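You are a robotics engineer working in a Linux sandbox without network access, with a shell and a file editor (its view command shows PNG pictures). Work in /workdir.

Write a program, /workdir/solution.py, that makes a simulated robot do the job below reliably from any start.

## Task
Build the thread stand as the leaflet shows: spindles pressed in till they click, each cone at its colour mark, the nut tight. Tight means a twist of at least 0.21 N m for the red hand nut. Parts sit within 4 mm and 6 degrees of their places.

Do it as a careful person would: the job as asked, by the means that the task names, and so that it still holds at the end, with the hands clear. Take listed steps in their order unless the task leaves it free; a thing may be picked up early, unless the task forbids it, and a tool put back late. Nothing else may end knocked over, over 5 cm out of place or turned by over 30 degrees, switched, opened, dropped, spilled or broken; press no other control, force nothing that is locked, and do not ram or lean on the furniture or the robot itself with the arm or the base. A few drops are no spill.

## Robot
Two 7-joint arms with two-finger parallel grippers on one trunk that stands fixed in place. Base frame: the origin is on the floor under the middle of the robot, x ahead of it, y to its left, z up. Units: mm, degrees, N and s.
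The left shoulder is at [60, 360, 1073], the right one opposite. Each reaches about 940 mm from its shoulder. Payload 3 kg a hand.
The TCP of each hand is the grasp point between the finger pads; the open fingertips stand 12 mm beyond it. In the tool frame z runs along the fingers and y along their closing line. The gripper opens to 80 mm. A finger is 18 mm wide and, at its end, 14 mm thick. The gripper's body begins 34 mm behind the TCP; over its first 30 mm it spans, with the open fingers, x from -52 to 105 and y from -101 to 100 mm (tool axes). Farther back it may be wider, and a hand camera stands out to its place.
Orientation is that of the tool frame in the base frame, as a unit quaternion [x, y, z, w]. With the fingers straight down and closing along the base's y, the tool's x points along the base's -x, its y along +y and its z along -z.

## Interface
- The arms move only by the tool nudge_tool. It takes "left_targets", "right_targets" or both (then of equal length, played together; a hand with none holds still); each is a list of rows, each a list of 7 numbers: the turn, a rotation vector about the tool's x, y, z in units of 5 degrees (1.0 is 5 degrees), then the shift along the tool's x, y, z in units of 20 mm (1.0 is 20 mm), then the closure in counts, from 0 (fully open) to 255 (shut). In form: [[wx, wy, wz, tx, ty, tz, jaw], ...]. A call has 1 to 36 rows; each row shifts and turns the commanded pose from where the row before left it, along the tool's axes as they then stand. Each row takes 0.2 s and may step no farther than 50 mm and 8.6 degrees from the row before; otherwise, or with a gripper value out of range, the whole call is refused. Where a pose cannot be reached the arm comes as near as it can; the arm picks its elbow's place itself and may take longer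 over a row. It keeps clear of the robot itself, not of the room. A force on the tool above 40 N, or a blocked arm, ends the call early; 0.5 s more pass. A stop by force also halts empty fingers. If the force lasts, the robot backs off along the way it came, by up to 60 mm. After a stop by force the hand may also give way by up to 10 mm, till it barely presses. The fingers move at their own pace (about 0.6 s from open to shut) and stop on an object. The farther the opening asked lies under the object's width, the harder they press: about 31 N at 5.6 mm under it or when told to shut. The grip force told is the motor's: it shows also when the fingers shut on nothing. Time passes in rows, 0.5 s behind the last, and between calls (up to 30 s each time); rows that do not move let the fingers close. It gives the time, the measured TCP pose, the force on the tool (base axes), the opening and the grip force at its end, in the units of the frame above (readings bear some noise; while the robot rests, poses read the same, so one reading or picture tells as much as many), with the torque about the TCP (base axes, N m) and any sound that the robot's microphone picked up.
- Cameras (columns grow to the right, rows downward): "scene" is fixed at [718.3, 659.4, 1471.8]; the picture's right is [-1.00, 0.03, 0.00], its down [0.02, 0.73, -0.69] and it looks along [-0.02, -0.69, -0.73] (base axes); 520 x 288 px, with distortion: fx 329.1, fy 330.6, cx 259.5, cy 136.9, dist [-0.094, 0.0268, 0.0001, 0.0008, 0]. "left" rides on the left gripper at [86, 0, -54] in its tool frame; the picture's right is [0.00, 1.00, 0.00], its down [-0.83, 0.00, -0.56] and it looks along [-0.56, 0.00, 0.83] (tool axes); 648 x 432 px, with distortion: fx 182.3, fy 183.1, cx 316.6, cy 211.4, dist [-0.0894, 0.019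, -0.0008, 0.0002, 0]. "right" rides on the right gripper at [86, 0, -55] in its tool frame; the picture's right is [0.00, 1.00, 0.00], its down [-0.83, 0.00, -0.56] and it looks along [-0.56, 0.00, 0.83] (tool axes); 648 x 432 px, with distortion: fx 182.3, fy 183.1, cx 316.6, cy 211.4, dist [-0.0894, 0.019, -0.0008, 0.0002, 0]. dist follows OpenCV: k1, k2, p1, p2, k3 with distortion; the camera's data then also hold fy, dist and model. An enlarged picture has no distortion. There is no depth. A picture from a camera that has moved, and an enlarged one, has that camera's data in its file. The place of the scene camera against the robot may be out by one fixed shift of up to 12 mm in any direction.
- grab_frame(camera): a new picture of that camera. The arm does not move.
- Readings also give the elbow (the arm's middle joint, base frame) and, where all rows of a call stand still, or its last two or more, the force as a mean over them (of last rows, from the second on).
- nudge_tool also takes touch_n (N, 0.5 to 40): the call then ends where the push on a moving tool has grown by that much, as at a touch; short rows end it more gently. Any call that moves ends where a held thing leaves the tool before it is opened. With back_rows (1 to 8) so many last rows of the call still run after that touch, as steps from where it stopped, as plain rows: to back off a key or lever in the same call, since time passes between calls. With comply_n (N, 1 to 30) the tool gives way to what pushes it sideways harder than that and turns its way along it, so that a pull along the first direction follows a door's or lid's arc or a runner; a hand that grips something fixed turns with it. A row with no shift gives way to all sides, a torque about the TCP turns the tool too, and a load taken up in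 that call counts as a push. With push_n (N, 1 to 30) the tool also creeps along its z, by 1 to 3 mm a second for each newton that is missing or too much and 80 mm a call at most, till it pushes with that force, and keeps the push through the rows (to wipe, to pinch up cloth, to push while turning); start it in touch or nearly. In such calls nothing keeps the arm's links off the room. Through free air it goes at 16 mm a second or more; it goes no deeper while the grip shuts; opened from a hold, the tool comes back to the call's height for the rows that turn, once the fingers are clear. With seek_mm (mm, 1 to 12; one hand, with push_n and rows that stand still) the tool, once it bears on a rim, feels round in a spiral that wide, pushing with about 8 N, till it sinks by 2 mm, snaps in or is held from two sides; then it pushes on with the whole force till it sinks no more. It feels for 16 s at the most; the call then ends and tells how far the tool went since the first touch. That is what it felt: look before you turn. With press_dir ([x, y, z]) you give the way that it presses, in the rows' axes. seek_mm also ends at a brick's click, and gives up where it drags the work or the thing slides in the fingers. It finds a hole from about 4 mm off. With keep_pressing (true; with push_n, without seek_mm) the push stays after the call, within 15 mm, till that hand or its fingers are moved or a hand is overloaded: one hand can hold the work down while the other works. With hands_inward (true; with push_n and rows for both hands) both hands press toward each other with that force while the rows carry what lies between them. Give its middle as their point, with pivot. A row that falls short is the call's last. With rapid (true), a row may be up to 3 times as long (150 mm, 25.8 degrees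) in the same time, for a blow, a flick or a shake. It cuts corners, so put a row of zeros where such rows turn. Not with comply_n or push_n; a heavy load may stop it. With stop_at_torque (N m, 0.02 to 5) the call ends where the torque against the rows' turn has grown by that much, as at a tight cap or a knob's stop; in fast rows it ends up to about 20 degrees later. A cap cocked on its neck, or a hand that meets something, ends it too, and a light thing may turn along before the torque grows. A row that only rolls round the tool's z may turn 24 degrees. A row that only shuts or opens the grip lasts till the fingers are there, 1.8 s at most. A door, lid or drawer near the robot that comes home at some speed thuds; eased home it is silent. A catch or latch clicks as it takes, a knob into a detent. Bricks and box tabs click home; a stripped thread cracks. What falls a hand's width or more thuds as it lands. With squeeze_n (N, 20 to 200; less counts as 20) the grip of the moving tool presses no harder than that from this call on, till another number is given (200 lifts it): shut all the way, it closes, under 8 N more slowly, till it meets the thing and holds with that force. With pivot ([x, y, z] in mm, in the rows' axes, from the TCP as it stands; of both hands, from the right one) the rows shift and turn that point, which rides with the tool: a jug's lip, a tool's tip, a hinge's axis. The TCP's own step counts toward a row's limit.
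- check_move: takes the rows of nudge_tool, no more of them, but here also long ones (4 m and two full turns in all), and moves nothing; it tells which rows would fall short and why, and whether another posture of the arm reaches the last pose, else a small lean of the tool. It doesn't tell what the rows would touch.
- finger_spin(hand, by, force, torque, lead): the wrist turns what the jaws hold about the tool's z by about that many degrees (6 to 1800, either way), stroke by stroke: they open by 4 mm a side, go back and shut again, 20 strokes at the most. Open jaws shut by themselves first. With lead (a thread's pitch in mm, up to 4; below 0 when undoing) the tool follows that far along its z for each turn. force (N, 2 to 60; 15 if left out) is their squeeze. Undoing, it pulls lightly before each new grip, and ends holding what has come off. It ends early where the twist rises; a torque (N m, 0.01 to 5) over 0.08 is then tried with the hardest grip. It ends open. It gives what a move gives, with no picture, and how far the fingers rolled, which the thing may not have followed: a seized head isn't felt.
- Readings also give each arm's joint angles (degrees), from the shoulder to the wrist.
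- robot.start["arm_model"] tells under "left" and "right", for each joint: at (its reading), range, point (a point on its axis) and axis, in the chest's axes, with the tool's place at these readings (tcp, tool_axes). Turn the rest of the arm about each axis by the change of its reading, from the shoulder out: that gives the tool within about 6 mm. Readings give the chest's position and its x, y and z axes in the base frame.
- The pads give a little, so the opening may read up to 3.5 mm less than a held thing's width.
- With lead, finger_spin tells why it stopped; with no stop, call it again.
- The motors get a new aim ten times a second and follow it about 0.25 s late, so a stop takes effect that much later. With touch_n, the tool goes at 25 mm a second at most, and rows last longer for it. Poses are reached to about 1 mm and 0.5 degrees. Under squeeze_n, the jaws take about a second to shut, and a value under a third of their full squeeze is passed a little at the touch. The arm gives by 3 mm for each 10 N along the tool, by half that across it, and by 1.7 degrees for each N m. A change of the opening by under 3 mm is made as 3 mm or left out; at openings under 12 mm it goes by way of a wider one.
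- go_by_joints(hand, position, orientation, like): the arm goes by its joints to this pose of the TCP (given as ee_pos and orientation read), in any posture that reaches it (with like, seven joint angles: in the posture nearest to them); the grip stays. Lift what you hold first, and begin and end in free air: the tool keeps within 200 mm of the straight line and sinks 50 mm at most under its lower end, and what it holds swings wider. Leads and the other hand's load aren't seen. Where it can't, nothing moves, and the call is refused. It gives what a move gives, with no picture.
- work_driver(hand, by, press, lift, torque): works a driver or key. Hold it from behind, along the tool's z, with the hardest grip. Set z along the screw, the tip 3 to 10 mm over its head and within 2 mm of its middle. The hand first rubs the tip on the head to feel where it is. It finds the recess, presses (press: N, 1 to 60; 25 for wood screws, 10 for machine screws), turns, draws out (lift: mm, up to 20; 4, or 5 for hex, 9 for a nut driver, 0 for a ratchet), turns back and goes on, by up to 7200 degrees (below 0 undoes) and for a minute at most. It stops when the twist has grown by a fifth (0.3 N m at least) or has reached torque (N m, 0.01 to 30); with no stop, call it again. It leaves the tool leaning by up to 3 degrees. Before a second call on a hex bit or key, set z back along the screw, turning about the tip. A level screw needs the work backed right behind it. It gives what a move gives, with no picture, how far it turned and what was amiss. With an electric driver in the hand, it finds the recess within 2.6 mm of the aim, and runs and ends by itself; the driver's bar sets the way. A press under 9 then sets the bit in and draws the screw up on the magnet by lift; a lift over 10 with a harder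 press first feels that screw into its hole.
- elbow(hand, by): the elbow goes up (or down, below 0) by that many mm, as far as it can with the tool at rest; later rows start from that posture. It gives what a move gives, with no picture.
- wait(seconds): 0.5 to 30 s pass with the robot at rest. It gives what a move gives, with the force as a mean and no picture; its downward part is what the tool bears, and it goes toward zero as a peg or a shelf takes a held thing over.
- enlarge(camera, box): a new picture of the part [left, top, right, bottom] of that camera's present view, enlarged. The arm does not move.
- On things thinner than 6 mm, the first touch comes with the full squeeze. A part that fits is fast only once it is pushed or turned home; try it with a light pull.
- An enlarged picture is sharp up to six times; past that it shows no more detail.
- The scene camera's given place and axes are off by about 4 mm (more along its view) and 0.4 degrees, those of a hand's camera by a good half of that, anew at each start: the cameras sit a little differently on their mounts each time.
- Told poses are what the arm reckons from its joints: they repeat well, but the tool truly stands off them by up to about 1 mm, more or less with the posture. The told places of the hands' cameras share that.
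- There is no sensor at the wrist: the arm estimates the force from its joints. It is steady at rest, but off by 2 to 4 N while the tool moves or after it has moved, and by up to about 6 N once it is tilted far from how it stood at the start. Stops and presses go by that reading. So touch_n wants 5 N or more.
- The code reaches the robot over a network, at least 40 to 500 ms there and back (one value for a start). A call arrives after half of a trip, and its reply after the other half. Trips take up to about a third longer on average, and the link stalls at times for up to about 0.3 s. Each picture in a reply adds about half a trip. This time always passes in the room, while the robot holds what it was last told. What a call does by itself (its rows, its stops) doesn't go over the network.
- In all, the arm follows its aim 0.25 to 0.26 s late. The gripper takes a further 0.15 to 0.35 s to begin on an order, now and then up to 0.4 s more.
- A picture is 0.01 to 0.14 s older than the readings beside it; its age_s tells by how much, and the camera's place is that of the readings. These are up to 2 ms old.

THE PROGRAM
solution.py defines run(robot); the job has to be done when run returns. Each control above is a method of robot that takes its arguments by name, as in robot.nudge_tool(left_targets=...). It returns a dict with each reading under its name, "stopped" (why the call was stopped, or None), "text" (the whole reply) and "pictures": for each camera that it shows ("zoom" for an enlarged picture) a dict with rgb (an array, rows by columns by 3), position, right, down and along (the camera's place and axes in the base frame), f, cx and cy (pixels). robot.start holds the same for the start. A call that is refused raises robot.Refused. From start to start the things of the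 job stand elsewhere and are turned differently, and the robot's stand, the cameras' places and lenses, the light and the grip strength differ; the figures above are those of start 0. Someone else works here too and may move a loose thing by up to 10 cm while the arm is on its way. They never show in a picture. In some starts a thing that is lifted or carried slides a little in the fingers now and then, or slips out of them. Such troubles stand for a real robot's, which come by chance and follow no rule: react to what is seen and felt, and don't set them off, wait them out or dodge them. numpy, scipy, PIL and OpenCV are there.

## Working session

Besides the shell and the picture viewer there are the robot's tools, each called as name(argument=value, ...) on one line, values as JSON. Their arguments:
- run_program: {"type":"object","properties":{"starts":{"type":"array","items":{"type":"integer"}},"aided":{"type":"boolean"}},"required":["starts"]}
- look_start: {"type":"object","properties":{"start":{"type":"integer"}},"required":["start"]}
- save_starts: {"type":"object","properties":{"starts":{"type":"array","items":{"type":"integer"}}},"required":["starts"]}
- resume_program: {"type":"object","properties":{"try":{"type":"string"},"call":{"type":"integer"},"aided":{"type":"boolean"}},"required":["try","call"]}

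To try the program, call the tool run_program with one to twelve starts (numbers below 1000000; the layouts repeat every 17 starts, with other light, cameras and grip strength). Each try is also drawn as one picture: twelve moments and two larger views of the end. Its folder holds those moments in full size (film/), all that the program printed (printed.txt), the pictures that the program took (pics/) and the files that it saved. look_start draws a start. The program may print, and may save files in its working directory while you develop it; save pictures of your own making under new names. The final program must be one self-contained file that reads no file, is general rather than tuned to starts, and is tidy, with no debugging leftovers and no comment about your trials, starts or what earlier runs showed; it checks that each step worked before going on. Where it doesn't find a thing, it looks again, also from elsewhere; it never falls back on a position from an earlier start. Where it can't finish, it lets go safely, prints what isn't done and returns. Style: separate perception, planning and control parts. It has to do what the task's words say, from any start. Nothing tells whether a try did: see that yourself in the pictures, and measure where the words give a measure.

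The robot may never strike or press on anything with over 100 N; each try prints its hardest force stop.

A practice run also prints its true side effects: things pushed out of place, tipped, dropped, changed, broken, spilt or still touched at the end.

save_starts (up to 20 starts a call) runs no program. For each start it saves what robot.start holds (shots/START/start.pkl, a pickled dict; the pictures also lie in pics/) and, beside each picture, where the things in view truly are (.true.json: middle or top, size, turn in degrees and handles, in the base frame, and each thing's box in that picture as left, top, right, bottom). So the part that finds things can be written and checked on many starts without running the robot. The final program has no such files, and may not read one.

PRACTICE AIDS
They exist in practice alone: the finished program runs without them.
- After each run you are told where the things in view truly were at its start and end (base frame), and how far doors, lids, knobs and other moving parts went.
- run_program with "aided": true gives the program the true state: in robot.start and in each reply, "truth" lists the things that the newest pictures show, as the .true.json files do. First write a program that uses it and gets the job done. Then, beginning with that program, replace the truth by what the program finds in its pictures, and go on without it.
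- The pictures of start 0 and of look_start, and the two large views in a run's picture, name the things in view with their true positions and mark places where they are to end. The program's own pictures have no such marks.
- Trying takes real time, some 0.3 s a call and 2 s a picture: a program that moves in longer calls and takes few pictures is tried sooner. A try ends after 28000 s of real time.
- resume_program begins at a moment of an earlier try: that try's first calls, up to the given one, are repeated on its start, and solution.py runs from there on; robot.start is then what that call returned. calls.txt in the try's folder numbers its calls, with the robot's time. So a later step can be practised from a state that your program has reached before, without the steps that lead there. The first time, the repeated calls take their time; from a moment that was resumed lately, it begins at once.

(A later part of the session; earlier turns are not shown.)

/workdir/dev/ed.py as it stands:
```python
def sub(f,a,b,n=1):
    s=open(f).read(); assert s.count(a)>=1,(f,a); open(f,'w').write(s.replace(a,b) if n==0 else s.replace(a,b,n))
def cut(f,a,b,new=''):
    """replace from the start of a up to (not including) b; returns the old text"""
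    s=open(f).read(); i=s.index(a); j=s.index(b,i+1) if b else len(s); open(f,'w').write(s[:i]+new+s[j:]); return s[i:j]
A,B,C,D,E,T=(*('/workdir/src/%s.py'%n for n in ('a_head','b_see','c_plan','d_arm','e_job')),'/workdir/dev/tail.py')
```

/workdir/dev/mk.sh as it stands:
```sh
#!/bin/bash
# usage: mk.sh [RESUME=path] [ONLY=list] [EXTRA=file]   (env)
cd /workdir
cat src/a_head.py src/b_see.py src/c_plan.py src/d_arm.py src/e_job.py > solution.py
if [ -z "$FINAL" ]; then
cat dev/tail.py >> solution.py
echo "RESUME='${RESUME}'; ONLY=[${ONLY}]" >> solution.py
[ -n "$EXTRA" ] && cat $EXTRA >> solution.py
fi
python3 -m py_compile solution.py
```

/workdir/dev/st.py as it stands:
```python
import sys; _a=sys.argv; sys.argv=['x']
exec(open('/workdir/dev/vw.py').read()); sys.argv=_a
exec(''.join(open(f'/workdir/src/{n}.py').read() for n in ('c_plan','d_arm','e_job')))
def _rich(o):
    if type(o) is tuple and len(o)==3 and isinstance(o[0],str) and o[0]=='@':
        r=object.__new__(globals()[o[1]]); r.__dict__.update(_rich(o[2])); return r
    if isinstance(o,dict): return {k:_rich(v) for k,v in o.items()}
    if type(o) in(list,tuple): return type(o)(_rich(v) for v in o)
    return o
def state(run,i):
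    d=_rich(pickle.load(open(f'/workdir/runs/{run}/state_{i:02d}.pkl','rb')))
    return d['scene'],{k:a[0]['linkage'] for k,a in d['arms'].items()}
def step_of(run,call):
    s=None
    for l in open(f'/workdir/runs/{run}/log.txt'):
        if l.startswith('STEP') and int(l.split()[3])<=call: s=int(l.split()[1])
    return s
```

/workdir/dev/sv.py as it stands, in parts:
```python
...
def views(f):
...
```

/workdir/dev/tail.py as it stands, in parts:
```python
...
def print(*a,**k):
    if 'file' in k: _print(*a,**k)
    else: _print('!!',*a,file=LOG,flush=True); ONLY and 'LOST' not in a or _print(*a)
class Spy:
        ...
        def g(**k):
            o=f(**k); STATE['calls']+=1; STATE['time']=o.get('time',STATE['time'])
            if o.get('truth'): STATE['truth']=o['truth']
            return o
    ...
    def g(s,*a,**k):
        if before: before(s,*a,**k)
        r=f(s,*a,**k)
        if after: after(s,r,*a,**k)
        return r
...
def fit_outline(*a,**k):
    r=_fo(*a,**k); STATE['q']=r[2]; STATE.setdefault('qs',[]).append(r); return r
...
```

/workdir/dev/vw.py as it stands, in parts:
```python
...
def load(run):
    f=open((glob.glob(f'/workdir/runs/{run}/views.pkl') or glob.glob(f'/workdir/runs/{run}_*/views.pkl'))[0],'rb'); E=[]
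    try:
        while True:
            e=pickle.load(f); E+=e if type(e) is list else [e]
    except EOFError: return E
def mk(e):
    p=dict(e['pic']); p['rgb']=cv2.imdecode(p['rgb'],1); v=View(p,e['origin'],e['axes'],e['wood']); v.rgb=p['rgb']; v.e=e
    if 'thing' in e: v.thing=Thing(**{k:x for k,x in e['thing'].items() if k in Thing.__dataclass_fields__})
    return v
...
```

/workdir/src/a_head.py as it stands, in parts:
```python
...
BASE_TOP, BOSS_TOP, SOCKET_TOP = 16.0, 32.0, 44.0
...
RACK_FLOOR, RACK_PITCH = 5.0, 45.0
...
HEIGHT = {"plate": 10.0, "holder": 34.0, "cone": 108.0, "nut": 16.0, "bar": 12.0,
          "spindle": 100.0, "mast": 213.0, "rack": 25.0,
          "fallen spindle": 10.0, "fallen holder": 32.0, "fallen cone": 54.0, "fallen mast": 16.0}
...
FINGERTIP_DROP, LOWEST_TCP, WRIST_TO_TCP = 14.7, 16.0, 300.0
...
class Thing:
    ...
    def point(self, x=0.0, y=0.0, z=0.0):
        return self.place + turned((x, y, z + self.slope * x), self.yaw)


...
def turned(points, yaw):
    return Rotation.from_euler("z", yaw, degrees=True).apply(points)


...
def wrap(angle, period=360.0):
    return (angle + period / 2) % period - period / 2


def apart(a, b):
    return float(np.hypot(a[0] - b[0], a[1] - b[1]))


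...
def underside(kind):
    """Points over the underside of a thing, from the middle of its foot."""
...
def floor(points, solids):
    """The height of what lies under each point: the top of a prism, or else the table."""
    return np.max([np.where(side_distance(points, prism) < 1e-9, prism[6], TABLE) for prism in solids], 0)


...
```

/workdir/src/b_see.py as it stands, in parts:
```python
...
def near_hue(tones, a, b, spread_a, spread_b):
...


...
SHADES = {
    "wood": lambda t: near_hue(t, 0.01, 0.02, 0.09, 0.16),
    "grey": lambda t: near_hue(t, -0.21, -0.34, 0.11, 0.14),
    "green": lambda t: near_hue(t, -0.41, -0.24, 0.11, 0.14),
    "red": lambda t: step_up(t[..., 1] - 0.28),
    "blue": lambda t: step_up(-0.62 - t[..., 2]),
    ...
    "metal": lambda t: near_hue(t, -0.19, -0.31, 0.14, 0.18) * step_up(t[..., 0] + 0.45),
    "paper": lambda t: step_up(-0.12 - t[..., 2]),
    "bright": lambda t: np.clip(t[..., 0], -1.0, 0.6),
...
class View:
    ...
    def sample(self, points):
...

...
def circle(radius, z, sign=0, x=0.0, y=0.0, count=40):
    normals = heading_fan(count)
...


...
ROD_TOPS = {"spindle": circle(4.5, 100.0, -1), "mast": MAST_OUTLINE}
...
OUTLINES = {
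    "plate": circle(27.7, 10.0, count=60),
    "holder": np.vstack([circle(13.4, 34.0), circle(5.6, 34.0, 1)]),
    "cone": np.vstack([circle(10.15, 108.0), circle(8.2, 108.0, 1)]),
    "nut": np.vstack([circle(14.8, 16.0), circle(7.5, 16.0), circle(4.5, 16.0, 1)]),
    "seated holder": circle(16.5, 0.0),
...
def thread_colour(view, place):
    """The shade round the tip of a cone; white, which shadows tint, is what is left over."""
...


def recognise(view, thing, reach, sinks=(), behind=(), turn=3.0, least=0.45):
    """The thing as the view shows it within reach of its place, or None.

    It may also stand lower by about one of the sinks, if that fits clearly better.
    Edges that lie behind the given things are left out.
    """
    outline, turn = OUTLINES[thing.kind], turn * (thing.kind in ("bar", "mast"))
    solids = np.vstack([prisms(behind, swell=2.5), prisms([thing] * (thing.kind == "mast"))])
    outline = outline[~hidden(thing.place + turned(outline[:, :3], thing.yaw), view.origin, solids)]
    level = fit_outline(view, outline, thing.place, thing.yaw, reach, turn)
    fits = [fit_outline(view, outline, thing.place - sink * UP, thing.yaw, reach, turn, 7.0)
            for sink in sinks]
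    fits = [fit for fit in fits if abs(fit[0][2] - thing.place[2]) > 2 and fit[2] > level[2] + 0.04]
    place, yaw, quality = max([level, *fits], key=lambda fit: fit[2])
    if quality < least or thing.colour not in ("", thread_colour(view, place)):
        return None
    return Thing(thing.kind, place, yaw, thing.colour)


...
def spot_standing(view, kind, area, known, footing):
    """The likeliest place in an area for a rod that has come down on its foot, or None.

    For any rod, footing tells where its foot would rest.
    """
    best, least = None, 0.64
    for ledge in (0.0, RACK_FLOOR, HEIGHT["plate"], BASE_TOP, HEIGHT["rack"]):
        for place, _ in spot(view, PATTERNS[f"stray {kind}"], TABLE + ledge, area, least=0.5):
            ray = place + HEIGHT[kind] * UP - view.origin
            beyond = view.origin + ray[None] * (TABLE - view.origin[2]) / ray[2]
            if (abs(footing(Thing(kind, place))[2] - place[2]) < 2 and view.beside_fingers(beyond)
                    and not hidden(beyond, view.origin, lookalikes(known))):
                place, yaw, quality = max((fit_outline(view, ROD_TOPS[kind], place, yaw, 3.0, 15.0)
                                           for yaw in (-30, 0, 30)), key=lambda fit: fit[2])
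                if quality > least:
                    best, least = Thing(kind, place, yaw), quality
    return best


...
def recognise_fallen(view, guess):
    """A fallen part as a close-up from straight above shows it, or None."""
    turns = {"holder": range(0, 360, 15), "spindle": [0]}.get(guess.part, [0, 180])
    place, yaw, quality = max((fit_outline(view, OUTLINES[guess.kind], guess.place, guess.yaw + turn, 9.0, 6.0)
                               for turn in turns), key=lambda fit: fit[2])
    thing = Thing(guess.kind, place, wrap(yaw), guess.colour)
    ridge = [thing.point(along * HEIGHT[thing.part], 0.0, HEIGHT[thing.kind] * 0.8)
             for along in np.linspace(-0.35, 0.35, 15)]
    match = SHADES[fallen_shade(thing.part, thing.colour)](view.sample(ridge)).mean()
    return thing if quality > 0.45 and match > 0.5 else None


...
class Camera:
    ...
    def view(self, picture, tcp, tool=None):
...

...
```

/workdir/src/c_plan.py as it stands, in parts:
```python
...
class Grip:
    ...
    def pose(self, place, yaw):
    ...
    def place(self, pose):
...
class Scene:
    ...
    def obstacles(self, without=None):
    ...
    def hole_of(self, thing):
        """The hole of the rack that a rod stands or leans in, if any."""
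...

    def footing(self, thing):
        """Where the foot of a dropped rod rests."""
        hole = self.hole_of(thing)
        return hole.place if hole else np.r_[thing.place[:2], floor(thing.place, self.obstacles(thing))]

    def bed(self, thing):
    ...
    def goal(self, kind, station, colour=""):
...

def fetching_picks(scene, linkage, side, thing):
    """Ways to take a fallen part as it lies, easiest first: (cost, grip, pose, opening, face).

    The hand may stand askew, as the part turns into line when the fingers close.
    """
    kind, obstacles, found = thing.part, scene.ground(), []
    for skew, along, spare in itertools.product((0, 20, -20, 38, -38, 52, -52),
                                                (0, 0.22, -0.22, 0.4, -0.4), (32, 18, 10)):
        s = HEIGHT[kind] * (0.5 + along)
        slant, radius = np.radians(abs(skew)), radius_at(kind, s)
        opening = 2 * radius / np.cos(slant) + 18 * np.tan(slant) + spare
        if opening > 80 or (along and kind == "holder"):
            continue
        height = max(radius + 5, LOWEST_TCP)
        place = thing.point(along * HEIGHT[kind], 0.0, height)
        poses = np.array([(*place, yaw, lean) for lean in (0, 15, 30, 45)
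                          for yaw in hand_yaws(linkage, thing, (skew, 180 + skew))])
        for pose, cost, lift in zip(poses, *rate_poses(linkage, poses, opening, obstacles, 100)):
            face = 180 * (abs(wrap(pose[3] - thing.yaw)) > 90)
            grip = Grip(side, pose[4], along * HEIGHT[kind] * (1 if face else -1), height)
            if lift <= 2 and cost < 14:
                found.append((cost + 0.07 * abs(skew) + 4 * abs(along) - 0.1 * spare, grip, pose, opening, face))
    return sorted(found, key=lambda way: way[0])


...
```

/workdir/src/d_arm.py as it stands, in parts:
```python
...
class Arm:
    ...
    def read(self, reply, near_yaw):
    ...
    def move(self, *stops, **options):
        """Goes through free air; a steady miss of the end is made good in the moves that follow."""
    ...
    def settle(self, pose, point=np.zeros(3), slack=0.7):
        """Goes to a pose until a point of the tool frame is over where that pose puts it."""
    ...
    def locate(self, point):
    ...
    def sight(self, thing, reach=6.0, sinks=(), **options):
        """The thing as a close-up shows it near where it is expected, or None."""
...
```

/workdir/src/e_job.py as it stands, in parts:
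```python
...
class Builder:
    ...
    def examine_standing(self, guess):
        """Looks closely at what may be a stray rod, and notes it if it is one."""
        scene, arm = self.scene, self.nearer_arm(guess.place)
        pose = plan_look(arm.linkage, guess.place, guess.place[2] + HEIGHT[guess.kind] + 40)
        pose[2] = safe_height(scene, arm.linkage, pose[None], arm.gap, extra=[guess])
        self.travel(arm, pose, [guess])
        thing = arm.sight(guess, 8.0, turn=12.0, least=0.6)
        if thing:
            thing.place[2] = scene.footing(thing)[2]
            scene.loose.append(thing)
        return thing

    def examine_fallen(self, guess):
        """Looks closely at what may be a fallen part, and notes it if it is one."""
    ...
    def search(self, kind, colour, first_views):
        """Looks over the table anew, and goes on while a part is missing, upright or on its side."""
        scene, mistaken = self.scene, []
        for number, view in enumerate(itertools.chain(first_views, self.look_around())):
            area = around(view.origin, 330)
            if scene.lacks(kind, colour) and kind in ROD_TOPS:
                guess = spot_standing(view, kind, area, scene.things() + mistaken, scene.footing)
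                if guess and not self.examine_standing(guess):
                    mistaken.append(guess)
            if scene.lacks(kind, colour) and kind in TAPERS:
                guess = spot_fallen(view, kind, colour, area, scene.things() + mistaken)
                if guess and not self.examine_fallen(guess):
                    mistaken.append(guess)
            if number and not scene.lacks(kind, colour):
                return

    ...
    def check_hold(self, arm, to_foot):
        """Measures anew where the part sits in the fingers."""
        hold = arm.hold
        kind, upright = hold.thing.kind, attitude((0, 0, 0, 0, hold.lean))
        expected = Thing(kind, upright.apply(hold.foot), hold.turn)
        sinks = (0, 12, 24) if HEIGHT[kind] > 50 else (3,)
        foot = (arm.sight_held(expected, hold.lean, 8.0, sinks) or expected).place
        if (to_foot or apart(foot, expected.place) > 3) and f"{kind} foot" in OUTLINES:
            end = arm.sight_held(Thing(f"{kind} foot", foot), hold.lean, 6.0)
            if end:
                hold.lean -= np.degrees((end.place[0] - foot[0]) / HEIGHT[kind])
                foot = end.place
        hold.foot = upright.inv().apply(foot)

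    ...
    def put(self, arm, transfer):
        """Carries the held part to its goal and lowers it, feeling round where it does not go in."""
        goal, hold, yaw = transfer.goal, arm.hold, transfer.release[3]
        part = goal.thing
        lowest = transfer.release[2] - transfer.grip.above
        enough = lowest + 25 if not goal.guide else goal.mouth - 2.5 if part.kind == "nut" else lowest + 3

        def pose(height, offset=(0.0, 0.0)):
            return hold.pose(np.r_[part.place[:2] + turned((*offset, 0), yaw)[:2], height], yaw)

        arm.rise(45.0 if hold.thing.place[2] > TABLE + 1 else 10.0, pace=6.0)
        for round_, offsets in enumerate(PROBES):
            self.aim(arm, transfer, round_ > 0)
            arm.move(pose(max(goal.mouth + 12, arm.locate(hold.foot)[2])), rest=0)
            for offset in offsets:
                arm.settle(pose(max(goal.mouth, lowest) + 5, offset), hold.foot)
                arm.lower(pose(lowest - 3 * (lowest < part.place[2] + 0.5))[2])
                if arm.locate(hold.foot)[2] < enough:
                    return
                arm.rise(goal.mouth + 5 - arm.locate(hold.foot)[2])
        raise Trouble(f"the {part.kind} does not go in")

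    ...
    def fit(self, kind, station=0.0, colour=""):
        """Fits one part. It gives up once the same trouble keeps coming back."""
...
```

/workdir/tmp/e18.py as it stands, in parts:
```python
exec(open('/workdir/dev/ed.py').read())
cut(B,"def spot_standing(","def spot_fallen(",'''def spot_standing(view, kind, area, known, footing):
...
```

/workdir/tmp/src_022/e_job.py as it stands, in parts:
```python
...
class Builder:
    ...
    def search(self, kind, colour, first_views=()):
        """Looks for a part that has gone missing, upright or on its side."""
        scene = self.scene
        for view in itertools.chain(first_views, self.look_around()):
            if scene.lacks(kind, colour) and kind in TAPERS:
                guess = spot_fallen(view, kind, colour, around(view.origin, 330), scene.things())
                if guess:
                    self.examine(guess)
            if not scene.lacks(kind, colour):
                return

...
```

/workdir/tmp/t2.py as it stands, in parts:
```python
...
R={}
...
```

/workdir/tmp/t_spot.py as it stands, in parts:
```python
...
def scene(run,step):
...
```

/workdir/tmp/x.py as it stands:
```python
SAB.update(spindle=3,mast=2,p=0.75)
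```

```bash
cd /workdir && cat >> tmp/t2.py <<'EOF'
print('====')
for k,r in R.items():
    T=np.array([x[2:5] for x in r if x[0]>0.5 and not x[6]]); print(k,len(T),np.percentile(T,[0,2,10,50,90,98,100],axis=0).T)
    print(' '.join('%.2f(%.1f,%.2f,%.2f)'%(x[0],*x[2:5]) for x in sorted(r) if x[0]<=0.52 and not x[6]))
EOF
python3 tmp/t2.py | sed -n '/====/,$p'
cat > tmp/t3.py <<'EOF'
exec(open('/workdir/dev/st.py').read())
for run in sorted(os.path.basename(d) for d in glob.glob('/workdir/runs/02[3-8]_*')):
    if not os.path.exists(f'/workdir/runs/{run}/views.pkl'): continue
    for i,e in enumerate(load(run)):
        if 'guess' in e and e['guess']['kind'] in('fallen mast','fallen cone'):
            v=mk(e); g=Thing(**e['guess']); out=[]
            for turn in (0,180):
                out.append(' '.join('%.2f'%fit_outline(v,OUTLINES[g.kind],g.point(s),g.yaw+turn,9.,6.)[2] for s in(-32,-16,0,16,32)))
            print(run,i,g.part,g.place.round(),round(g.yaw),' | '.join(out))
EOF
python3 tmp/t3.py
```

```text
====
spindle 303 [[-0.95 -0.83 -0.57  0.58  0.72  0.78  0.91]
 [-0.3  -0.28 -0.26 -0.22 -0.16 -0.14 -0.05]
 [-0.43 -0.42 -0.39 -0.34 -0.26 -0.22  0.86]]
0.42(-1.7,-0.38,-0.15) 0.42(-1.6,-0.35,-0.19) 0.42(-1.6,-0.35,-0.19) 0.42(-1.6,-0.39,-0.13) 0.42(-1.4,-0.33,-0.21) 0.42(-0.8,0.07,0.00) 0.42(-1.3,-0.33,-0.20) 0.42(-0.1,0.17,-0.03) 0.42(-0.6,-0.36,-0.24) 0.42(-0.5,-0.35,-0.25) 0.43(-1.6,-0.33,-0.21) 0.43(-0.3,0.05,0.07) 0.43(-0.9,-0.37,-0.23) 0.43(-0.6,-0.34,-0.22) 0.44(-0.1,-0.30,-0.26) 0.45(-0.3,-0.40,-0.24) 0.45(-0.2,-0.29,-0.24) 0.51(-0.2,-0.30,-0.22) 0.52(0.2,-0.05,0.86)
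mast 42 [[-1.09 -1.07 -1.   -0.09  0.68  0.72  0.73]
 [-0.27 -0.26 -0.24 -0.19 -0.14 -0.14 -0.14]
 [-0.43 -0.39 -0.36 -0.3  -0.23 -0.21 -0.21]]
0.43(-1.8,-0.38,-0.17) 0.43(-1.5,-0.34,-0.21) 0.46(-1.0,-0.30,-0.26) 0.46(-1.0,-0.37,-0.21) 0.47(0.5,-0.24,-0.37) 0.47(0.1,-0.20,-0.29) 0.48(-1.2,-0.33,-0.24) 0.48(0.4,-0.22,-0.33) 0.48(0.2,-0.19,-0.27) 0.49(0.1,-0.20,-0.30) 0.49(0.4,-0.20,-0.34) 0.49(0.2,-0.20,-0.30) 0.50(0.6,-0.27,-0.39) 0.51(0.5,-0.23,-0.36) 0.52(0.6,-0.24,-0.36)
024_start12 40 cone [684. -61. 747.] -18 0.43 0.52 0.73 0.77 0.46 | 0.48 0.64 0.61 0.42 0.42
024_start12 42 cone [680. -60. 747.] -21 0.42 0.49 0.75 0.77 0.51 | 0.40 0.46 0.56 0.54 0.44
024_start12 44 cone [ 604. -400.  740.] -3 0.44 0.49 0.78 0.78 0.47 | 0.39 0.53 0.56 0.42 0.35
024_start12 60 mast [814. -76. 752.] 3 0.51 0.57 0.75 0.75 0.64 | 0.55 0.64 0.68 0.65 0.60
024_start12 62 mast [814. -76. 752.] 3 0.51 0.57 0.76 0.76 0.62 | 0.55 0.65 0.67 0.65 0.60
024_start12 66 mast [813. -76. 752.] 3 0.51 0.57 0.76 0.76 0.64 | 0.55 0.65 0.68 0.65 0.61
024_start12 70 mast [814. -76. 752.] 3 0.50 0.57 0.75 0.75 0.64 | 0.55 0.64 0.67 0.65 0.60
024_start12 74 mast [813. -76. 752.] 3 0.51 0.57 0.76 0.76 0.65 | 0.53 0.65 0.67 0.65 0.61
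024_start15 57 cone [732. 216. 740.] -18 0.49 0.51 0.78 0.78 0.59 | 0.49 0.55 0.59 0.50 0.50
024_start15 59 cone [732. 216. 740.] -18 0.53 0.52 0.78 0.78 0.62 | 0.49 0.55 0.60 0.55 0.51
024_start15 61 cone [ 686. -206.  740.] -45 0.43 0.59 0.74 0.74 0.55 | 0.40 0.49 0.51 0.51 0.38
024_start15 76 mast [ 902. -252.  760.] -12 0.52 0.57 0.68 0.79 0.65 | 0.54 0.64 0.64 0.61 0.54
024_start15 78 mast [ 904. -253.  760.] -12 0.52 0.57 0.78 0.79 0.62 | 0.55 0.63 0.63 0.62 0.54
024_start15 80 mast [ 544. -392.  740.] 87 0.53 0.59 0.69 0.69 0.61 | 0.61 0.68 0.67 0.57 0.54
024_start15 86 mast [572. 162. 753.] 84 0.45 0.45 0.44 0.45 0.36 | 0.44 0.43 0.41 0.39 0.41
024_start15 93 mast [558.  25. 753.] 84 0.37 0.42 0.51 0.51 0.48 | 0.44 0.47 0.44 0.45 0.44
024_start15 95 mast [558.  24. 753.] 84 0.38 0.44 0.44 0.52 0.47 | 0.45 0.47 0.47 0.46 0.45
024_start15 100 mast [566. 109. 753.] 84 0.44 0.44 0.47 0.47 0.44 | 0.45 0.49 0.42 0.44 0.43
024_start15 103 mast [564.  86. 753.] 84 0.47 0.42 0.46 0.44 0.48 | 0.45 0.48 0.51 0.49 0.45
024_start15 108 mast [572. 165. 753.] 84 0.45 0.44 0.46 0.44 0.33 | 0.43 0.40 0.39 0.37 0.42
024_start15 111 mast [568. 129. 753.] 84 0.46 0.49 0.46 0.44 0.47 | 0.52 0.47 0.44 0.41 0.40
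024_start15 116 mast [568. 110. 753.] 84 0.44 0.44 0.45 0.47 0.43 | 0.46 0.50 0.44 0.45 0.42
024_start15 123 mast [558.  28. 753.] 84 0.39 0.44 0.51 0.51 0.48 | 0.44 0.48 0.42 0.42 0.41
024_start15 125 mast [558.  25. 753.] 84 0.38 0.43 0.52 0.52 0.48 | 0.45 0.48 0.43 0.45 0.44
024_start15 130 mast [578. 151. 756.] 81 0.49 0.48 0.48 0.47 0.43 | 0.47 0.44 0.45 0.41 0.41
024_start15 133 mast [572. 109. 753.] 84 0.44 0.46 0.45 0.47 0.46 | 0.48 0.52 0.44 0.47 0.45
024_start15 138 mast [574. 120. 753.] 84 0.44 0.43 0.47 0.47 0.46 | 0.51 0.51 0.45 0.45 0.45
024_start15 141 mast [572. 102. 753.] 84 0.44 0.46 0.45 0.47 0.46 | 0.49 0.52 0.52 0.47 0.46
024_start15 146 mast [580. 155. 756.] 81 0.47 0.46 0.47 0.46 0.44 | 0.46 0.43 0.44 0.39 0.44
024_start15 149 mast [574. 113. 753.] 81 0.46 0.46 0.48 0.47 0.47 | 0.47 0.50 0.46 0.46 0.46
024_start16 54 cone [760. 215. 740.] -15 0.47 0.50 0.77 0.77 0.51 | 0.46 0.51 0.56 0.48 0.47
024_start16 56 cone [760. 214. 740.] -15 0.49 0.50 0.78 0.78 0.53 | 0.47 0.51 0.57 0.50 0.48
024_start16 58 cone [ 626. -210.  740.] 3 0.36 0.49 0.78 0.78 0.50 | 0.39 0.49 0.54 0.40 0.41
024_start16 73 mast [714. -60. 752.] -6 0.63 0.57 0.77 0.74 0.63 | 0.58 0.68 0.69 0.64 0.55
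024_start16 75 mast [716. -60. 752.] -6 0.63 0.60 0.78 0.75 0.61 | 0.58 0.68 0.69 0.64 0.53
024_start16 77 mast [ 652. -390.  740.] 0 0.56 0.59 0.81 0.81 0.60 | 0.56 0.65 0.68 0.62 0.52
024_start3 67 cone [776.  45. 752.] -3 0.42 0.51 0.60 0.67 0.55 | 0.47 0.53 0.59 0.51 0.44
024_start3 69 cone [775.  46. 752.] -6 0.43 0.52 0.60 0.67 0.55 | 0.44 0.54 0.59 0.54 0.47
024_start3 71 cone [596. 372. 740.] 3 0.53 0.54 0.76 0.76 0.49 | 0.49 0.51 0.53 0.47 0.37
024_start3 86 mast [838. -89. 752.] -9 0.54 0.59 0.77 0.77 0.65 | 0.59 0.65 0.67 0.66 0.64
024_start3 88 mast [836. -89. 752.] -9 0.54 0.59 0.77 0.77 0.66 | 0.57 0.66 0.68 0.66 0.64
024_start3 92 mast [837. -89. 752.] -12 0.54 0.59 0.76 0.77 0.65 | 0.59 0.66 0.68 0.65 0.64
024_start3 96 mast [837. -89. 752.] -9 0.54 0.59 0.77 0.77 0.64 | 0.57 0.65 0.68 0.66 0.64
024_start3 100 mast [837. -89. 752.] -12 0.54 0.58 0.77 0.77 0.64 | 0.59 0.65 0.67 0.65 0.64
024_start7 35 cone [760.  43. 752.] -15 0.46 0.51 0.65 0.59 0.53 | 0.45 0.57 0.64 0.49 0.44
024_start7 37 cone [758.  44. 752.] -15 0.45 0.46 0.64 0.58 0.52 | 0.44 0.55 0.65 0.50 0.44
024_start7 40 cone [758.  48. 752.] -15 0.43 0.49 0.64 0.58 0.49 | 0.45 0.58 0.64 0.52 0.41
024_start7 43 cone [761.  45. 752.] -18 0.49 0.50 0.65 0.58 0.50 | 0.45 0.56 0.65 0.49 0.42
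024_start7 46 cone [758.  53. 752.] -24 0.45 0.45 0.64 0.56 0.50 | 0.48 0.56 0.64 0.50 0.43
024_start7 49 cone [759.  48. 752.] -27 0.47 0.52 0.65 0.58 0.52 | 0.48 0.59 0.64 0.50 0.47
024_start7 51 cone [608. 246. 740.] -39 0.41 0.61 0.75 0.75 0.49 | 0.41 0.51 0.49 0.45 0.35
024_start7 66 mast [786. -73. 752.] 21 0.64 0.64 0.76 0.76 0.68 | 0.62 0.66 0.68 0.62 0.54
024_start7 68 mast [786. -73. 752.] 21 0.63 0.63 0.76 0.76 0.67 | 0.62 0.67 0.68 0.62 0.54
024_start7 70 mast [ 562. -340.  740.] -90 0.53 0.63 0.76 0.68 0.51 | 0.56 0.64 0.63 0.52 0.46
024_start9 53 mast [ 914. -280.  759.] -15 0.53 0.56 0.69 0.78 0.68 | 0.54 0.63 0.66 0.64 0.57
024_start9 55 mast [ 912. -279.  759.] -15 0.53 0.55 0.64 0.78 0.70 | 0.54 0.64 0.65 0.62 0.58
024_start9 57 mast [ 560. -294.  740.] -90 0.57 0.60 0.78 0.71 0.57 | 0.61 0.67 0.66 0.58 0.50
025_start27 103 mast [732.  12. 772.] 0 0.56 0.62 0.70 0.79 0.74 | 0.58 0.68 0.70 0.64 0.56
025_start27 106 mast [732.  11. 772.] 0 0.56 0.63 0.72 0.77 0.73 | 0.57 0.68 0.71 0.63 0.55
025_start27 108 mast [ 630. -188.  740.] 0 0.61 0.60 0.79 0.79 0.59 | 0.60 0.63 0.67 0.63 0.53
028_start5 125 mast [730. -76. 756.] -63 0.45 0.49 0.51 0.57 0.68 | 0.53 0.54 0.61 0.75 0.75
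028_start5 127 mast [ 745. -108.  756.] -63 0.52 0.65 0.67 0.67 0.56 | 0.70 0.77 0.64 0.53 0.48
```

```bash
cd /workdir && cat > tmp/e19.py <<'EOF'
exec(open('/workdir/dev/ed.py').read())
sub(B,'''    "paper": lambda''','''    "steel": lambda t: near_hue(t, -0.2 - 0.06 * t[..., 0], -0.3, 0.09, 0.2),
    "paper": lambda''')
sub(B,"""    if quality < least or thing.colour not in ("", thread_colour(view, place)):
        return None
""","""    if thing.kind in ROD_TOPS and quality < 0.62:
        top = view.sample(circle(2.0, HEIGHT[thing.kind])[:, :3] + place)
        quality *= SHADES["steel"](top).mean() > 0.4
    if quality < least or thing.colour not in ("", thread_colour(view, place)):
        return None
""")
cut(B,"    turns = {\"holder\": range(0, 360, 15)","    thing = Thing(guess.kind, place, wrap(yaw)",'''    turns = {"holder": range(0, 360, 15), "spindle": [0]}.get(guess.part, [0, 180])
    slides = {"holder": [0], "mast": range(-32, 33, 16)}.get(guess.part, [-16, 0, 16])
    place, yaw, quality = max((fit_outline(view, OUTLINES[guess.kind], guess.point(slide), guess.yaw + turn, 9.0, 6.0)
                               for turn in turns for slide in slides), key=lambda fit: fit[2])
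''')
sub(B,"return thing if quality > 0.45 and match > 0.5 else None","return thing if quality > 0.54 and match > 0.5 else None")
sub(B,"""BASE_TOP, HEIGHT["rack"]):""","""BASE_TOP, HEIGHT["rack"], BOSS_TOP):""")
sub(E,"""        thing = arm.sight(guess, 8.0, turn=12.0, least=0.6)
        if thing:
            thing.place[2] = scene.footing(thing)[2]
            scene.loose.append(thing)
""","""        thing = arm.sight(guess, 14.0, (12, -12), turn=12.0, least=0.5)
        if thing and not any(apart(thing.place, other.place) < 9 for other in scene.loose + scene.fitted):
            scene.loose.append(thing)
""")
sub(E,"""                if guess and not self.examine_standing(guess):
                    mistaken.append(guess)
""","""                if guess:
                    self.examine_standing(guess)
                    mistaken.append(guess)
""")
sub(E,"""            scene.loose.append(thing)
        return thing

    def examine_fallen""","""            scene.loose.append(thing)

    def examine_fallen""")
sub(C,'''    def footing(self, thing):
        """Where the foot of a dropped rod rests."""
        hole = self.hole_of(thing)
        return hole.place if hole else np.r_[thing.place[:2], floor(thing.place, self.obstacles(thing))]
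''','''    def footing(self, thing):
        """The height at which a dropped thing rests, if it is upright."""
        return thing_floor
'''.replace("thing_floor","TABLE + RACK_FLOOR if self.hole_of(thing) else floor(thing.place, self.obstacles(thing))"))
sub(B,"abs(footing(Thing(kind, place))[2] - place[2]) < 2","abs(footing(Thing(kind, place)) - place[2]) < 2")
sub(B,"For any rod, footing tells where its foot would rest.","For any rod, footing tells the height at which it would rest.")
sub(C,'''def fetching_picks(''','''def can_swing(scene, thing, pivot, angle):
    """Whether a fallen part has room to turn about a point."""
    outline = thing.place + turned(underside(thing.kind), thing.yaw) - pivot
    points = np.vstack([pivot + turned(outline, angle * part) for part in (0.35, 0.7, 1.0)])
    return floor(points, scene.obstacles(thing)).max() < thing.point(HEIGHT[thing.part] / 2 * np.sign(thing.slope))[2] + 4


def fetching_picks(''')
sub(C,"""        if opening > 80 or (along and kind == "holder"):
            continue
        height = max(radius + 5, LOWEST_TCP)
        place = thing.point(along * HEIGHT[kind], 0.0, height)
""","""        height = max(radius + 5, LOWEST_TCP)
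        place = thing.point(along * HEIGHT[kind], 0.0, height)
        if opening > 80 or (along and kind == "holder") or (skew and not can_swing(scene, thing, place, skew)):
            continue
""")
sub(E,"sinks = (0, 12, 24) if HEIGHT[kind] > 50 else (3,)","sinks = (0, 12, 24, 36) if HEIGHT[kind] > 50 else (3,)")
sub(E,"arm.settle(pose(max(goal.mouth, lowest) + 5, offset), hold.foot)","arm.settle(pose(max(goal.mouth, lowest) + (5 if goal.guide else 20), offset), hold.foot)")
sub(E,"arm.move(pose(max(goal.mouth + 12, arm.locate(hold.foot)[2])), rest=0)","arm.move(pose(max(goal.mouth + 12, arm.locate(hold.foot)[2])), rest=0)")
EOF
python3 tmp/e19.py; echo "SAB.update(plate=3,holder=3,cone=3,p=0.6)" > tmp/x.py; ONLY=$(seq -s, 0 15) EXTRA=tmp/x.py dev/mk.sh
```

```text
(no output)
```

run_program(starts=[0,4,6,9,11,13], aided=true)

```text
start 0: the program ran to its end; ended at 1730 s after 724 calls; force stops 0; side effects: none; picture: runs/029_start0/film.png
truly, at the start (base frame, mm): stand base middle [803.0, 13.0, 762.0], turned -90.0 degrees; black cone plate middle [626.0, -218.0, 745.0], turned -85.0 degrees; cone holder middle [660.0, 133.0, 757.0], turned -86.0 degrees; red thread cone middle [603.0, 299.0, 794.0], turned -64.0 degrees; black cone plate middle [636.0, -297.0, 745.0], turned -88.0 degrees; cone holder middle [709.0, 57.0, 757.0], turned -94.0 degrees; white thread cone middle [817.0, 243.0, 794.0], turned -86.0 degrees; black cone plate middle [732.0, -222.0, 745.0], turned -82.0 degrees; cone holder middle [663.0, -51.0, 757.0], turned -113.0 degrees; blue thread cone middle [832.0, 333.0, 794.0], turned -119.0 degrees; black cone plate middle [720.0, -304.0, 745.0], turned -96.0 degrees; cone holder middle [681.0, -120.0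, 757.0], turned -111.0 degrees; yellow thread cone middle [684.0, 206.0, 794.0], turned -89.0 degrees; square mast middle [839.0, -237.0, 851.0], turned -98.0 degrees; thread guide bar middle [599.0, -5.0, 746.0], turned -97.0 degrees; spindle middle [833.0, -281.0, 795.0], turned -98.0 degrees
truly, at the end (base frame, mm): stand base middle [803.0, 13.0, 762.0], turned -90.0 degrees; black cone plate middle [811.0, 137.0, 777.0], turned -55.0 degrees; red thread cone middle [603.0, 299.0, 794.0], turned -64.0 degrees; black cone plate middle [811.0, 65.0, 777.0], turned -38.0 degrees; cone holder middle [811.0, 137.0, 799.0], turned -85.0 degrees; white thread cone middle [817.0, 243.0, 794.0], turned -86.0 degrees; black cone plate middle [750.0, -16.0, 761.0], turned -52.0 degrees; cone holder middle [812.0, 65.0, 799.0], turned -77.0 degrees; blue thread cone middle [832.0, 333.0, 794.0], turned -119.0 degrees; black cone plate middle [812.0, -38.0, 777.0], turned -69.0 degrees; cone holder middle [812.0, -38.0, 799.0], turned -105.0 degrees; yellow thread cone middle [811.0, -111.0, 810.0], turned -109.0 degrees; square mast middle [839.0, -237.0, 851.0], turned -98.0 degrees; thread guide bar middle [599.0, -5.0, 746.0], turned -97.0 degrees; spindle middle [811.0, -111.0, 806.0], turned -87.0 degrees; spindle middle [812.0, -38.0, 806.0], turned -77.0 degrees
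LOST no plate is to be had
LOST no holder is to be had
LOST the yellow cone is no longer where it was

start 4: the program ran to its end; ended at 1963 s after 822 calls; force stops 0; side effects: none; picture: runs/029_start4/film.png
truly, at the start (base frame, mm): stand base middle [816.0, 12.0, 762.0], turned -101.0 degrees; black cone plate middle [647.0, -214.0, 745.0], turned -83.0 degrees; cone holder middle [653.0, 155.0, 757.0], turned -119.0 degrees; red thread cone middle [615.0, 288.0, 794.0], turned -127.0 degrees; black cone plate middle [561.0, -273.0, 745.0], turned -100.0 degrees; cone holder middle [652.0, 91.0, 757.0], turned -92.0 degrees; white thread cone middle [896.0, 255.0, 794.0], turned -89.0 degrees; black cone plate middle [729.0, -223.0, 745.0], turned -97.0 degrees; cone holder middle [636.0, -4.0, 757.0], turned -63.0 degrees; blue thread cone middle [807.0, 349.0, 794.0], turned -96.0 degrees; black cone plate middle [725.0, -339.0, 745.0], turned -73.0 degrees; cone holder middle [623.0, -97.0, 757.0], turned -110.0 degrees; yellow thread cone middle [732.0, 264.0, 794.0], turned -70.0 degrees; square mast middle [811.0, -208.0, 851.0], turned -74.0 degrees; thread guide bar middle [563.0, -70.0, 746.0], turned -89.0 degrees; spindle middle [824.0, -252.0, 795.0], turned -74.0 degrees
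truly, at the end (base frame, mm): stand base middle [816.0, 12.0, 762.0], turned -101.0 degrees; black cone plate middle [782.0, 109.0, 761.0], turned -59.0 degrees; cone holder middle [815.0, -41.0, 799.0], turned -122.0 degrees; red thread cone middle [615.0, 288.0, 794.0], turned -127.0 degrees; black cone plate middle [847.0, 132.0, 777.0], turned -65.0 degrees; white thread cone middle [896.0, 255.0, 794.0], turned -89.0 degrees; black cone plate middle [834.0, 61.0, 777.0], turned -77.0 degrees; cone holder middle [834.0, 62.0, 799.0], turned -39.0 degrees; blue thread cone middle [807.0, 349.0, 794.0], turned -96.0 degrees; black cone plate middle [814.0, -40.0, 777.0], turned -46.0 degrees; cone holder middle [848.0, 132.0, 799.0], turned -86.0 degrees; yellow thread cone middle [801.0, -111.0, 811.0], turned 71.0 degrees; square mast middle [811.0, -208.0, 851.0], turned -74.0 degrees; thread guide bar middle [563.0, -70.0, 746.0], turned -89.0 degrees; spindle middle [801.0, -111.0, 806.0], turned -114.0 degrees; spindle middle [814.0, -41.0, 806.0], turned -70.0 degrees
LOST no plate is to be had
LOST no holder is to be had
LOST the yellow cone is no longer where it was

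start 6: the program ran to its end; ended at 1540 s after 641 calls; force stops 0; side effects: none; picture: runs/029_start6/film.png
truly, at the start (base frame, mm): stand base middle [800.0, 20.0, 762.0], turned -93.0 degrees; black cone plate middle [607.0, -184.0, 745.0], turned -79.0 degrees; cone holder middle [575.0, 20.0, 757.0], turned -83.0 degrees; red thread cone middle [672.0, 364.0, 794.0], turned -62.0 degrees; black cone plate middle [598.0, -296.0, 745.0], turned -81.0 degrees; cone holder middle [680.0, 64.0, 757.0], turned -74.0 degrees; white thread cone middle [836.0, 250.0, 794.0], turned -61.0 degrees; black cone plate middle [730.0, -216.0, 745.0], turned -115.0 degrees; cone holder middle [669.0, -36.0, 757.0], turned -91.0 degrees; blue thread cone middle [791.0, 355.0, 794.0], turned -74.0 degrees; black cone plate middle [765.0, -331.0, 745.0], turned -121.0 degrees; cone holder middle [671.0, -99.0, 757.0], turned -90.0 degrees; yellow thread cone middle [727.0, 263.0, 794.0], turned -106.0 degrees; square mast middle [854.0, -234.0, 851.0], turned -89.0 degrees; thread guide bar middle [621.0, 8.0, 746.0], turned -90.0 degrees; spindle middle [855.0, -279.0, 795.0], turned -89.0 degrees
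truly, at the end (base frame, mm): stand base middle [800.0, 20.0, 762.0], turned -93.0 degrees; black cone plate middle [663.0, -58.0, 745.0], turned -67.0 degrees; cone holder middle [814.0, 142.0, 799.0], turned -70.0 degrees; red thread cone middle [672.0, 364.0, 794.0], turned -62.0 degrees; black cone plate middle [813.0, 143.0, 777.0], turned -34.0 degrees; cone holder middle [806.0, -32.0, 799.0], turned -118.0 degrees; white thread cone middle [836.0, 250.0, 794.0], turned -61.0 degrees; black cone plate middle [806.0, -32.0, 777.0], turned -114.0 degrees; cone holder middle [802.0, -104.0, 789.0], turned -107.0 degrees; blue thread cone middle [791.0, 355.0, 794.0], turned -74.0 degrees; black cone plate middle [811.0, 72.0, 777.0], turned -49.0 degrees; cone holder middle [811.0, 71.0, 799.0], turned -60.0 degrees; yellow thread cone middle [802.0, -104.0, 811.0], turned -127.0 degrees; square mast middle [854.0, -234.0, 851.0], turned -89.0 degrees; thread guide bar middle [621.0, 8.0, 746.0], turned -90.0 degrees; spindle middle [802.0, -105.0, 806.0], turned -116.0 degrees
LOST no plate is to be had
LOST no holder is to be had
LOST the yellow cone is not where it was put

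start 9: the program ran to its end; ended at 1535 s after 596 calls; force stops 0; side effects: none; picture: runs/029_start9/film.png
truly, at the start (base frame, mm): stand base middle [797.0, 15.0, 762.0], turned -80.0 degrees; black cone plate middle [622.0, -194.0, 745.0], turned -68.0 degrees; cone holder middle [674.0, 85.0, 757.0], turned -87.0 degrees; red thread cone middle [682.0, 366.0, 794.0], turned -81.0 degrees; black cone plate middle [636.0, -345.0, 745.0], turned -72.0 degrees; cone holder middle [670.0, 18.0, 757.0], turned -83.0 degrees; white thread cone middle [813.0, 234.0, 794.0], turned -99.0 degrees; black cone plate middle [703.0, -218.0, 745.0], turned -87.0 degrees; cone holder middle [673.0, -40.0, 757.0], turned -106.0 degrees; blue thread cone middle [758.0, 347.0, 794.0], turned -96.0 degrees; black cone plate middle [718.0, -298.0, 745.0], turned -88.0 degrees; cone holder middle [668.0, -116.0, 757.0], turned -91.0 degrees; yellow thread cone middle [681.0, 233.0, 794.0], turned -98.0 degrees; square mast middle [848.0, -266.0, 851.0], turned -103.0 degrees; thread guide bar middle [601.0, 26.0, 746.0], turned -82.0 degrees; spindle middle [838.0, -310.0, 795.0], turned -103.0 degrees
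truly, at the end (base frame, mm): stand base middle [797.0, 15.0, 762.0], turned -80.0 degrees; black cone plate middle [785.0, 138.0, 777.0], turned -49.0 degrees; red thread cone middle [785.0, 138.0, 836.0], turned -107.0 degrees; black cone plate middle [797.0, 67.0, 777.0], turned -10.0 degrees; cone holder middle [637.0, -31.0, 754.0], turned 169.0 degrees; white thread cone middle [796.0, 68.0, 836.0], turned -109.0 degrees; black cone plate middle [827.0, -105.0, 777.0], turned -24.0 degrees; cone holder middle [784.0, 139.0, 799.0], turned -86.0 degrees; blue thread cone middle [816.0, -35.0, 836.0], turned -16.0 degrees; black cone plate middle [815.0, -35.0, 777.0], turned -84.0 degrees; yellow thread cone middle [827.0, -105.0, 836.0], turned -123.0 degrees; square mast middle [848.0, -266.0, 851.0], turned -103.0 degrees; thread guide bar middle [599.0, 25.0, 746.0], turned -82.0 degrees; spindle middle [784.0, 138.0, 806.0], turned -64.0 degrees; red hand nut middle [588.0, 218.0, 748.0], turned -56.0 degrees; pin block middle [828.0, -354.0, 752.0], turned -103.0 degrees
LOST no holder is to be had

start 11: the program ran to its end; ended at 2685 s after 1037 calls; force stops 0; side effects: none; picture: runs/029_start11/film.png
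truly, at the start (base frame, mm): stand base middle [802.0, 17.0, 762.0], turned -89.0 degrees; black cone plate middle [645.0, -199.0, 745.0], turned -74.0 degrees; cone holder middle [675.0, 122.0, 757.0], turned -84.0 degrees; red thread cone middle [646.0, 316.0, 794.0], turned -114.0 degrees; black cone plate middle [598.0, -295.0, 745.0], turned -93.0 degrees; cone holder middle [688.0, 59.0, 757.0], turned -111.0 degrees; white thread cone middle [799.0, 250.0, 794.0], turned -86.0 degrees; black cone plate middle [748.0, -214.0, 745.0], turned -92.0 degrees; cone holder middle [705.0, -35.0, 757.0], turned -104.0 degrees; blue thread cone middle [750.0, 364.0, 794.0], turned -86.0 degrees; black cone plate middle [721.0, -341.0, 745.0], turned -87.0 degrees; cone holder middle [691.0, -100.0, 757.0], turned -91.0 degrees; yellow thread cone middle [693.0, 192.0, 794.0], turned -83.0 degrees; square mast middle [831.0, -198.0, 851.0], turned -75.0 degrees; thread guide bar middle [587.0, -5.0, 746.0], turned -98.0 degrees; spindle middle [842.0, -241.0, 795.0], turned -75.0 degrees
truly, at the end (base frame, mm): stand base middle [802.0, 17.0, 762.0], turned -89.0 degrees; black cone plate middle [724.0, 90.0, 754.0], turned -50.0 degrees; cone holder middle [812.0, -35.0, 823.0], turned -93.0 degrees; red thread cone middle [646.0, 316.0, 794.0], turned -114.0 degrees; black cone plate middle [655.0, -140.0, 745.0], turned -101.0 degrees; cone holder middle [811.0, -35.0, 789.0], turned -146.0 degrees; white thread cone middle [799.0, 250.0, 794.0], turned -86.0 degrees; black cone plate middle [810.0, 69.0, 777.0], turned -62.0 degrees; cone holder middle [810.0, 69.0, 799.0], turned -68.0 degrees; blue thread cone middle [750.0, 364.0, 794.0], turned -86.0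 degrees; black cone plate middle [809.0, 141.0, 777.0], turned -41.0 degrees; cone holder middle [809.0, 141.0, 799.0], turned -69.0 degrees; yellow thread cone middle [812.0, -108.0, 810.0], turned 54.0 degrees; square mast middle [831.0, -198.0, 851.0], turned -75.0 degrees; thread guide bar middle [587.0, -5.0, 746.0], turned -98.0 degrees; spindle middle [811.0, -107.0, 806.0], turned -115.0 degrees
LOST no plate is to be had
LOST the holder is no longer where it was
LOST the yellow cone is no longer where it was

start 13: the program ran to its end; ended at 2090 s after 876 calls; force stops 0; side effects: none; picture: runs/029_start13/film.png
truly, at the start (base frame, mm): stand base middle [785.0, 22.0, 762.0], turned -83.0 degrees; black cone plate middle [597.0, -220.0, 745.0], turned -69.0 degrees; cone holder middle [665.0, 99.0, 757.0], turned -120.0 degrees; red thread cone middle [624.0, 354.0, 794.0], turned -78.0 degrees; black cone plate middle [608.0, -333.0, 745.0], turned -98.0 degrees; cone holder middle [657.0, 21.0, 757.0], turned -86.0 degrees; white thread cone middle [837.0, 231.0, 794.0], turned -87.0 degrees; black cone plate middle [702.0, -195.0, 745.0], turned -84.0 degrees; cone holder middle [650.0, -32.0, 757.0], turned -88.0 degrees; blue thread cone middle [830.0, 329.0, 794.0], turned -79.0 degrees; black cone plate middle [703.0, -319.0, 745.0], turned -65.0 degrees; cone holder middle [636.0, -121.0, 757.0], turned -109.0 degrees; yellow thread cone middle [725.0, 246.0, 794.0], turned -69.0 degrees; square mast middle [827.0, -224.0, 851.0], turned -78.0 degrees; thread guide bar middle [571.0, -28.0, 746.0], turned -84.0 degrees; spindle middle [836.0, -268.0, 795.0], turned -78.0 degrees
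truly, at the end (base frame, mm): stand base middle [785.0, 22.0, 762.0], turned -83.0 degrees; black cone plate middle [778.0, 145.0, 777.0], turned -43.0 degrees; cone holder middle [787.0, 75.0, 799.0], turned -118.0 degrees; red thread cone middle [624.0, 354.0, 794.0], turned -78.0 degrees; black cone plate middle [800.0, -29.0, 777.0], turned -130.0 degrees; cone holder middle [808.0, -101.0, 789.0], turned 147.0 degrees; white thread cone middle [837.0, 231.0, 794.0], turned -87.0 degrees; black cone plate middle [709.0, 97.0, 756.0], turned -75.0 degrees; cone holder middle [800.0, -30.0, 799.0], turned -81.0 degrees; blue thread cone middle [830.0, 329.0, 794.0], turned -79.0 degrees; black cone plate middle [787.0, 75.0, 777.0], turned -33.0 degrees; cone holder middle [778.0, 146.0, 799.0], turned -62.0 degrees; yellow thread cone middle [808.0, -101.0, 811.0], turned 156.0 degrees; square mast middle [827.0, -224.0, 851.0], turned -78.0 degrees; thread guide bar middle [571.0, -28.0, 746.0], turned -84.0 degrees; spindle middle [808.0, -101.0, 806.0], turned -86.0 degrees
LOST no plate is to be had
LOST no holder is to be had
LOST the yellow cone is not where it was put
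```

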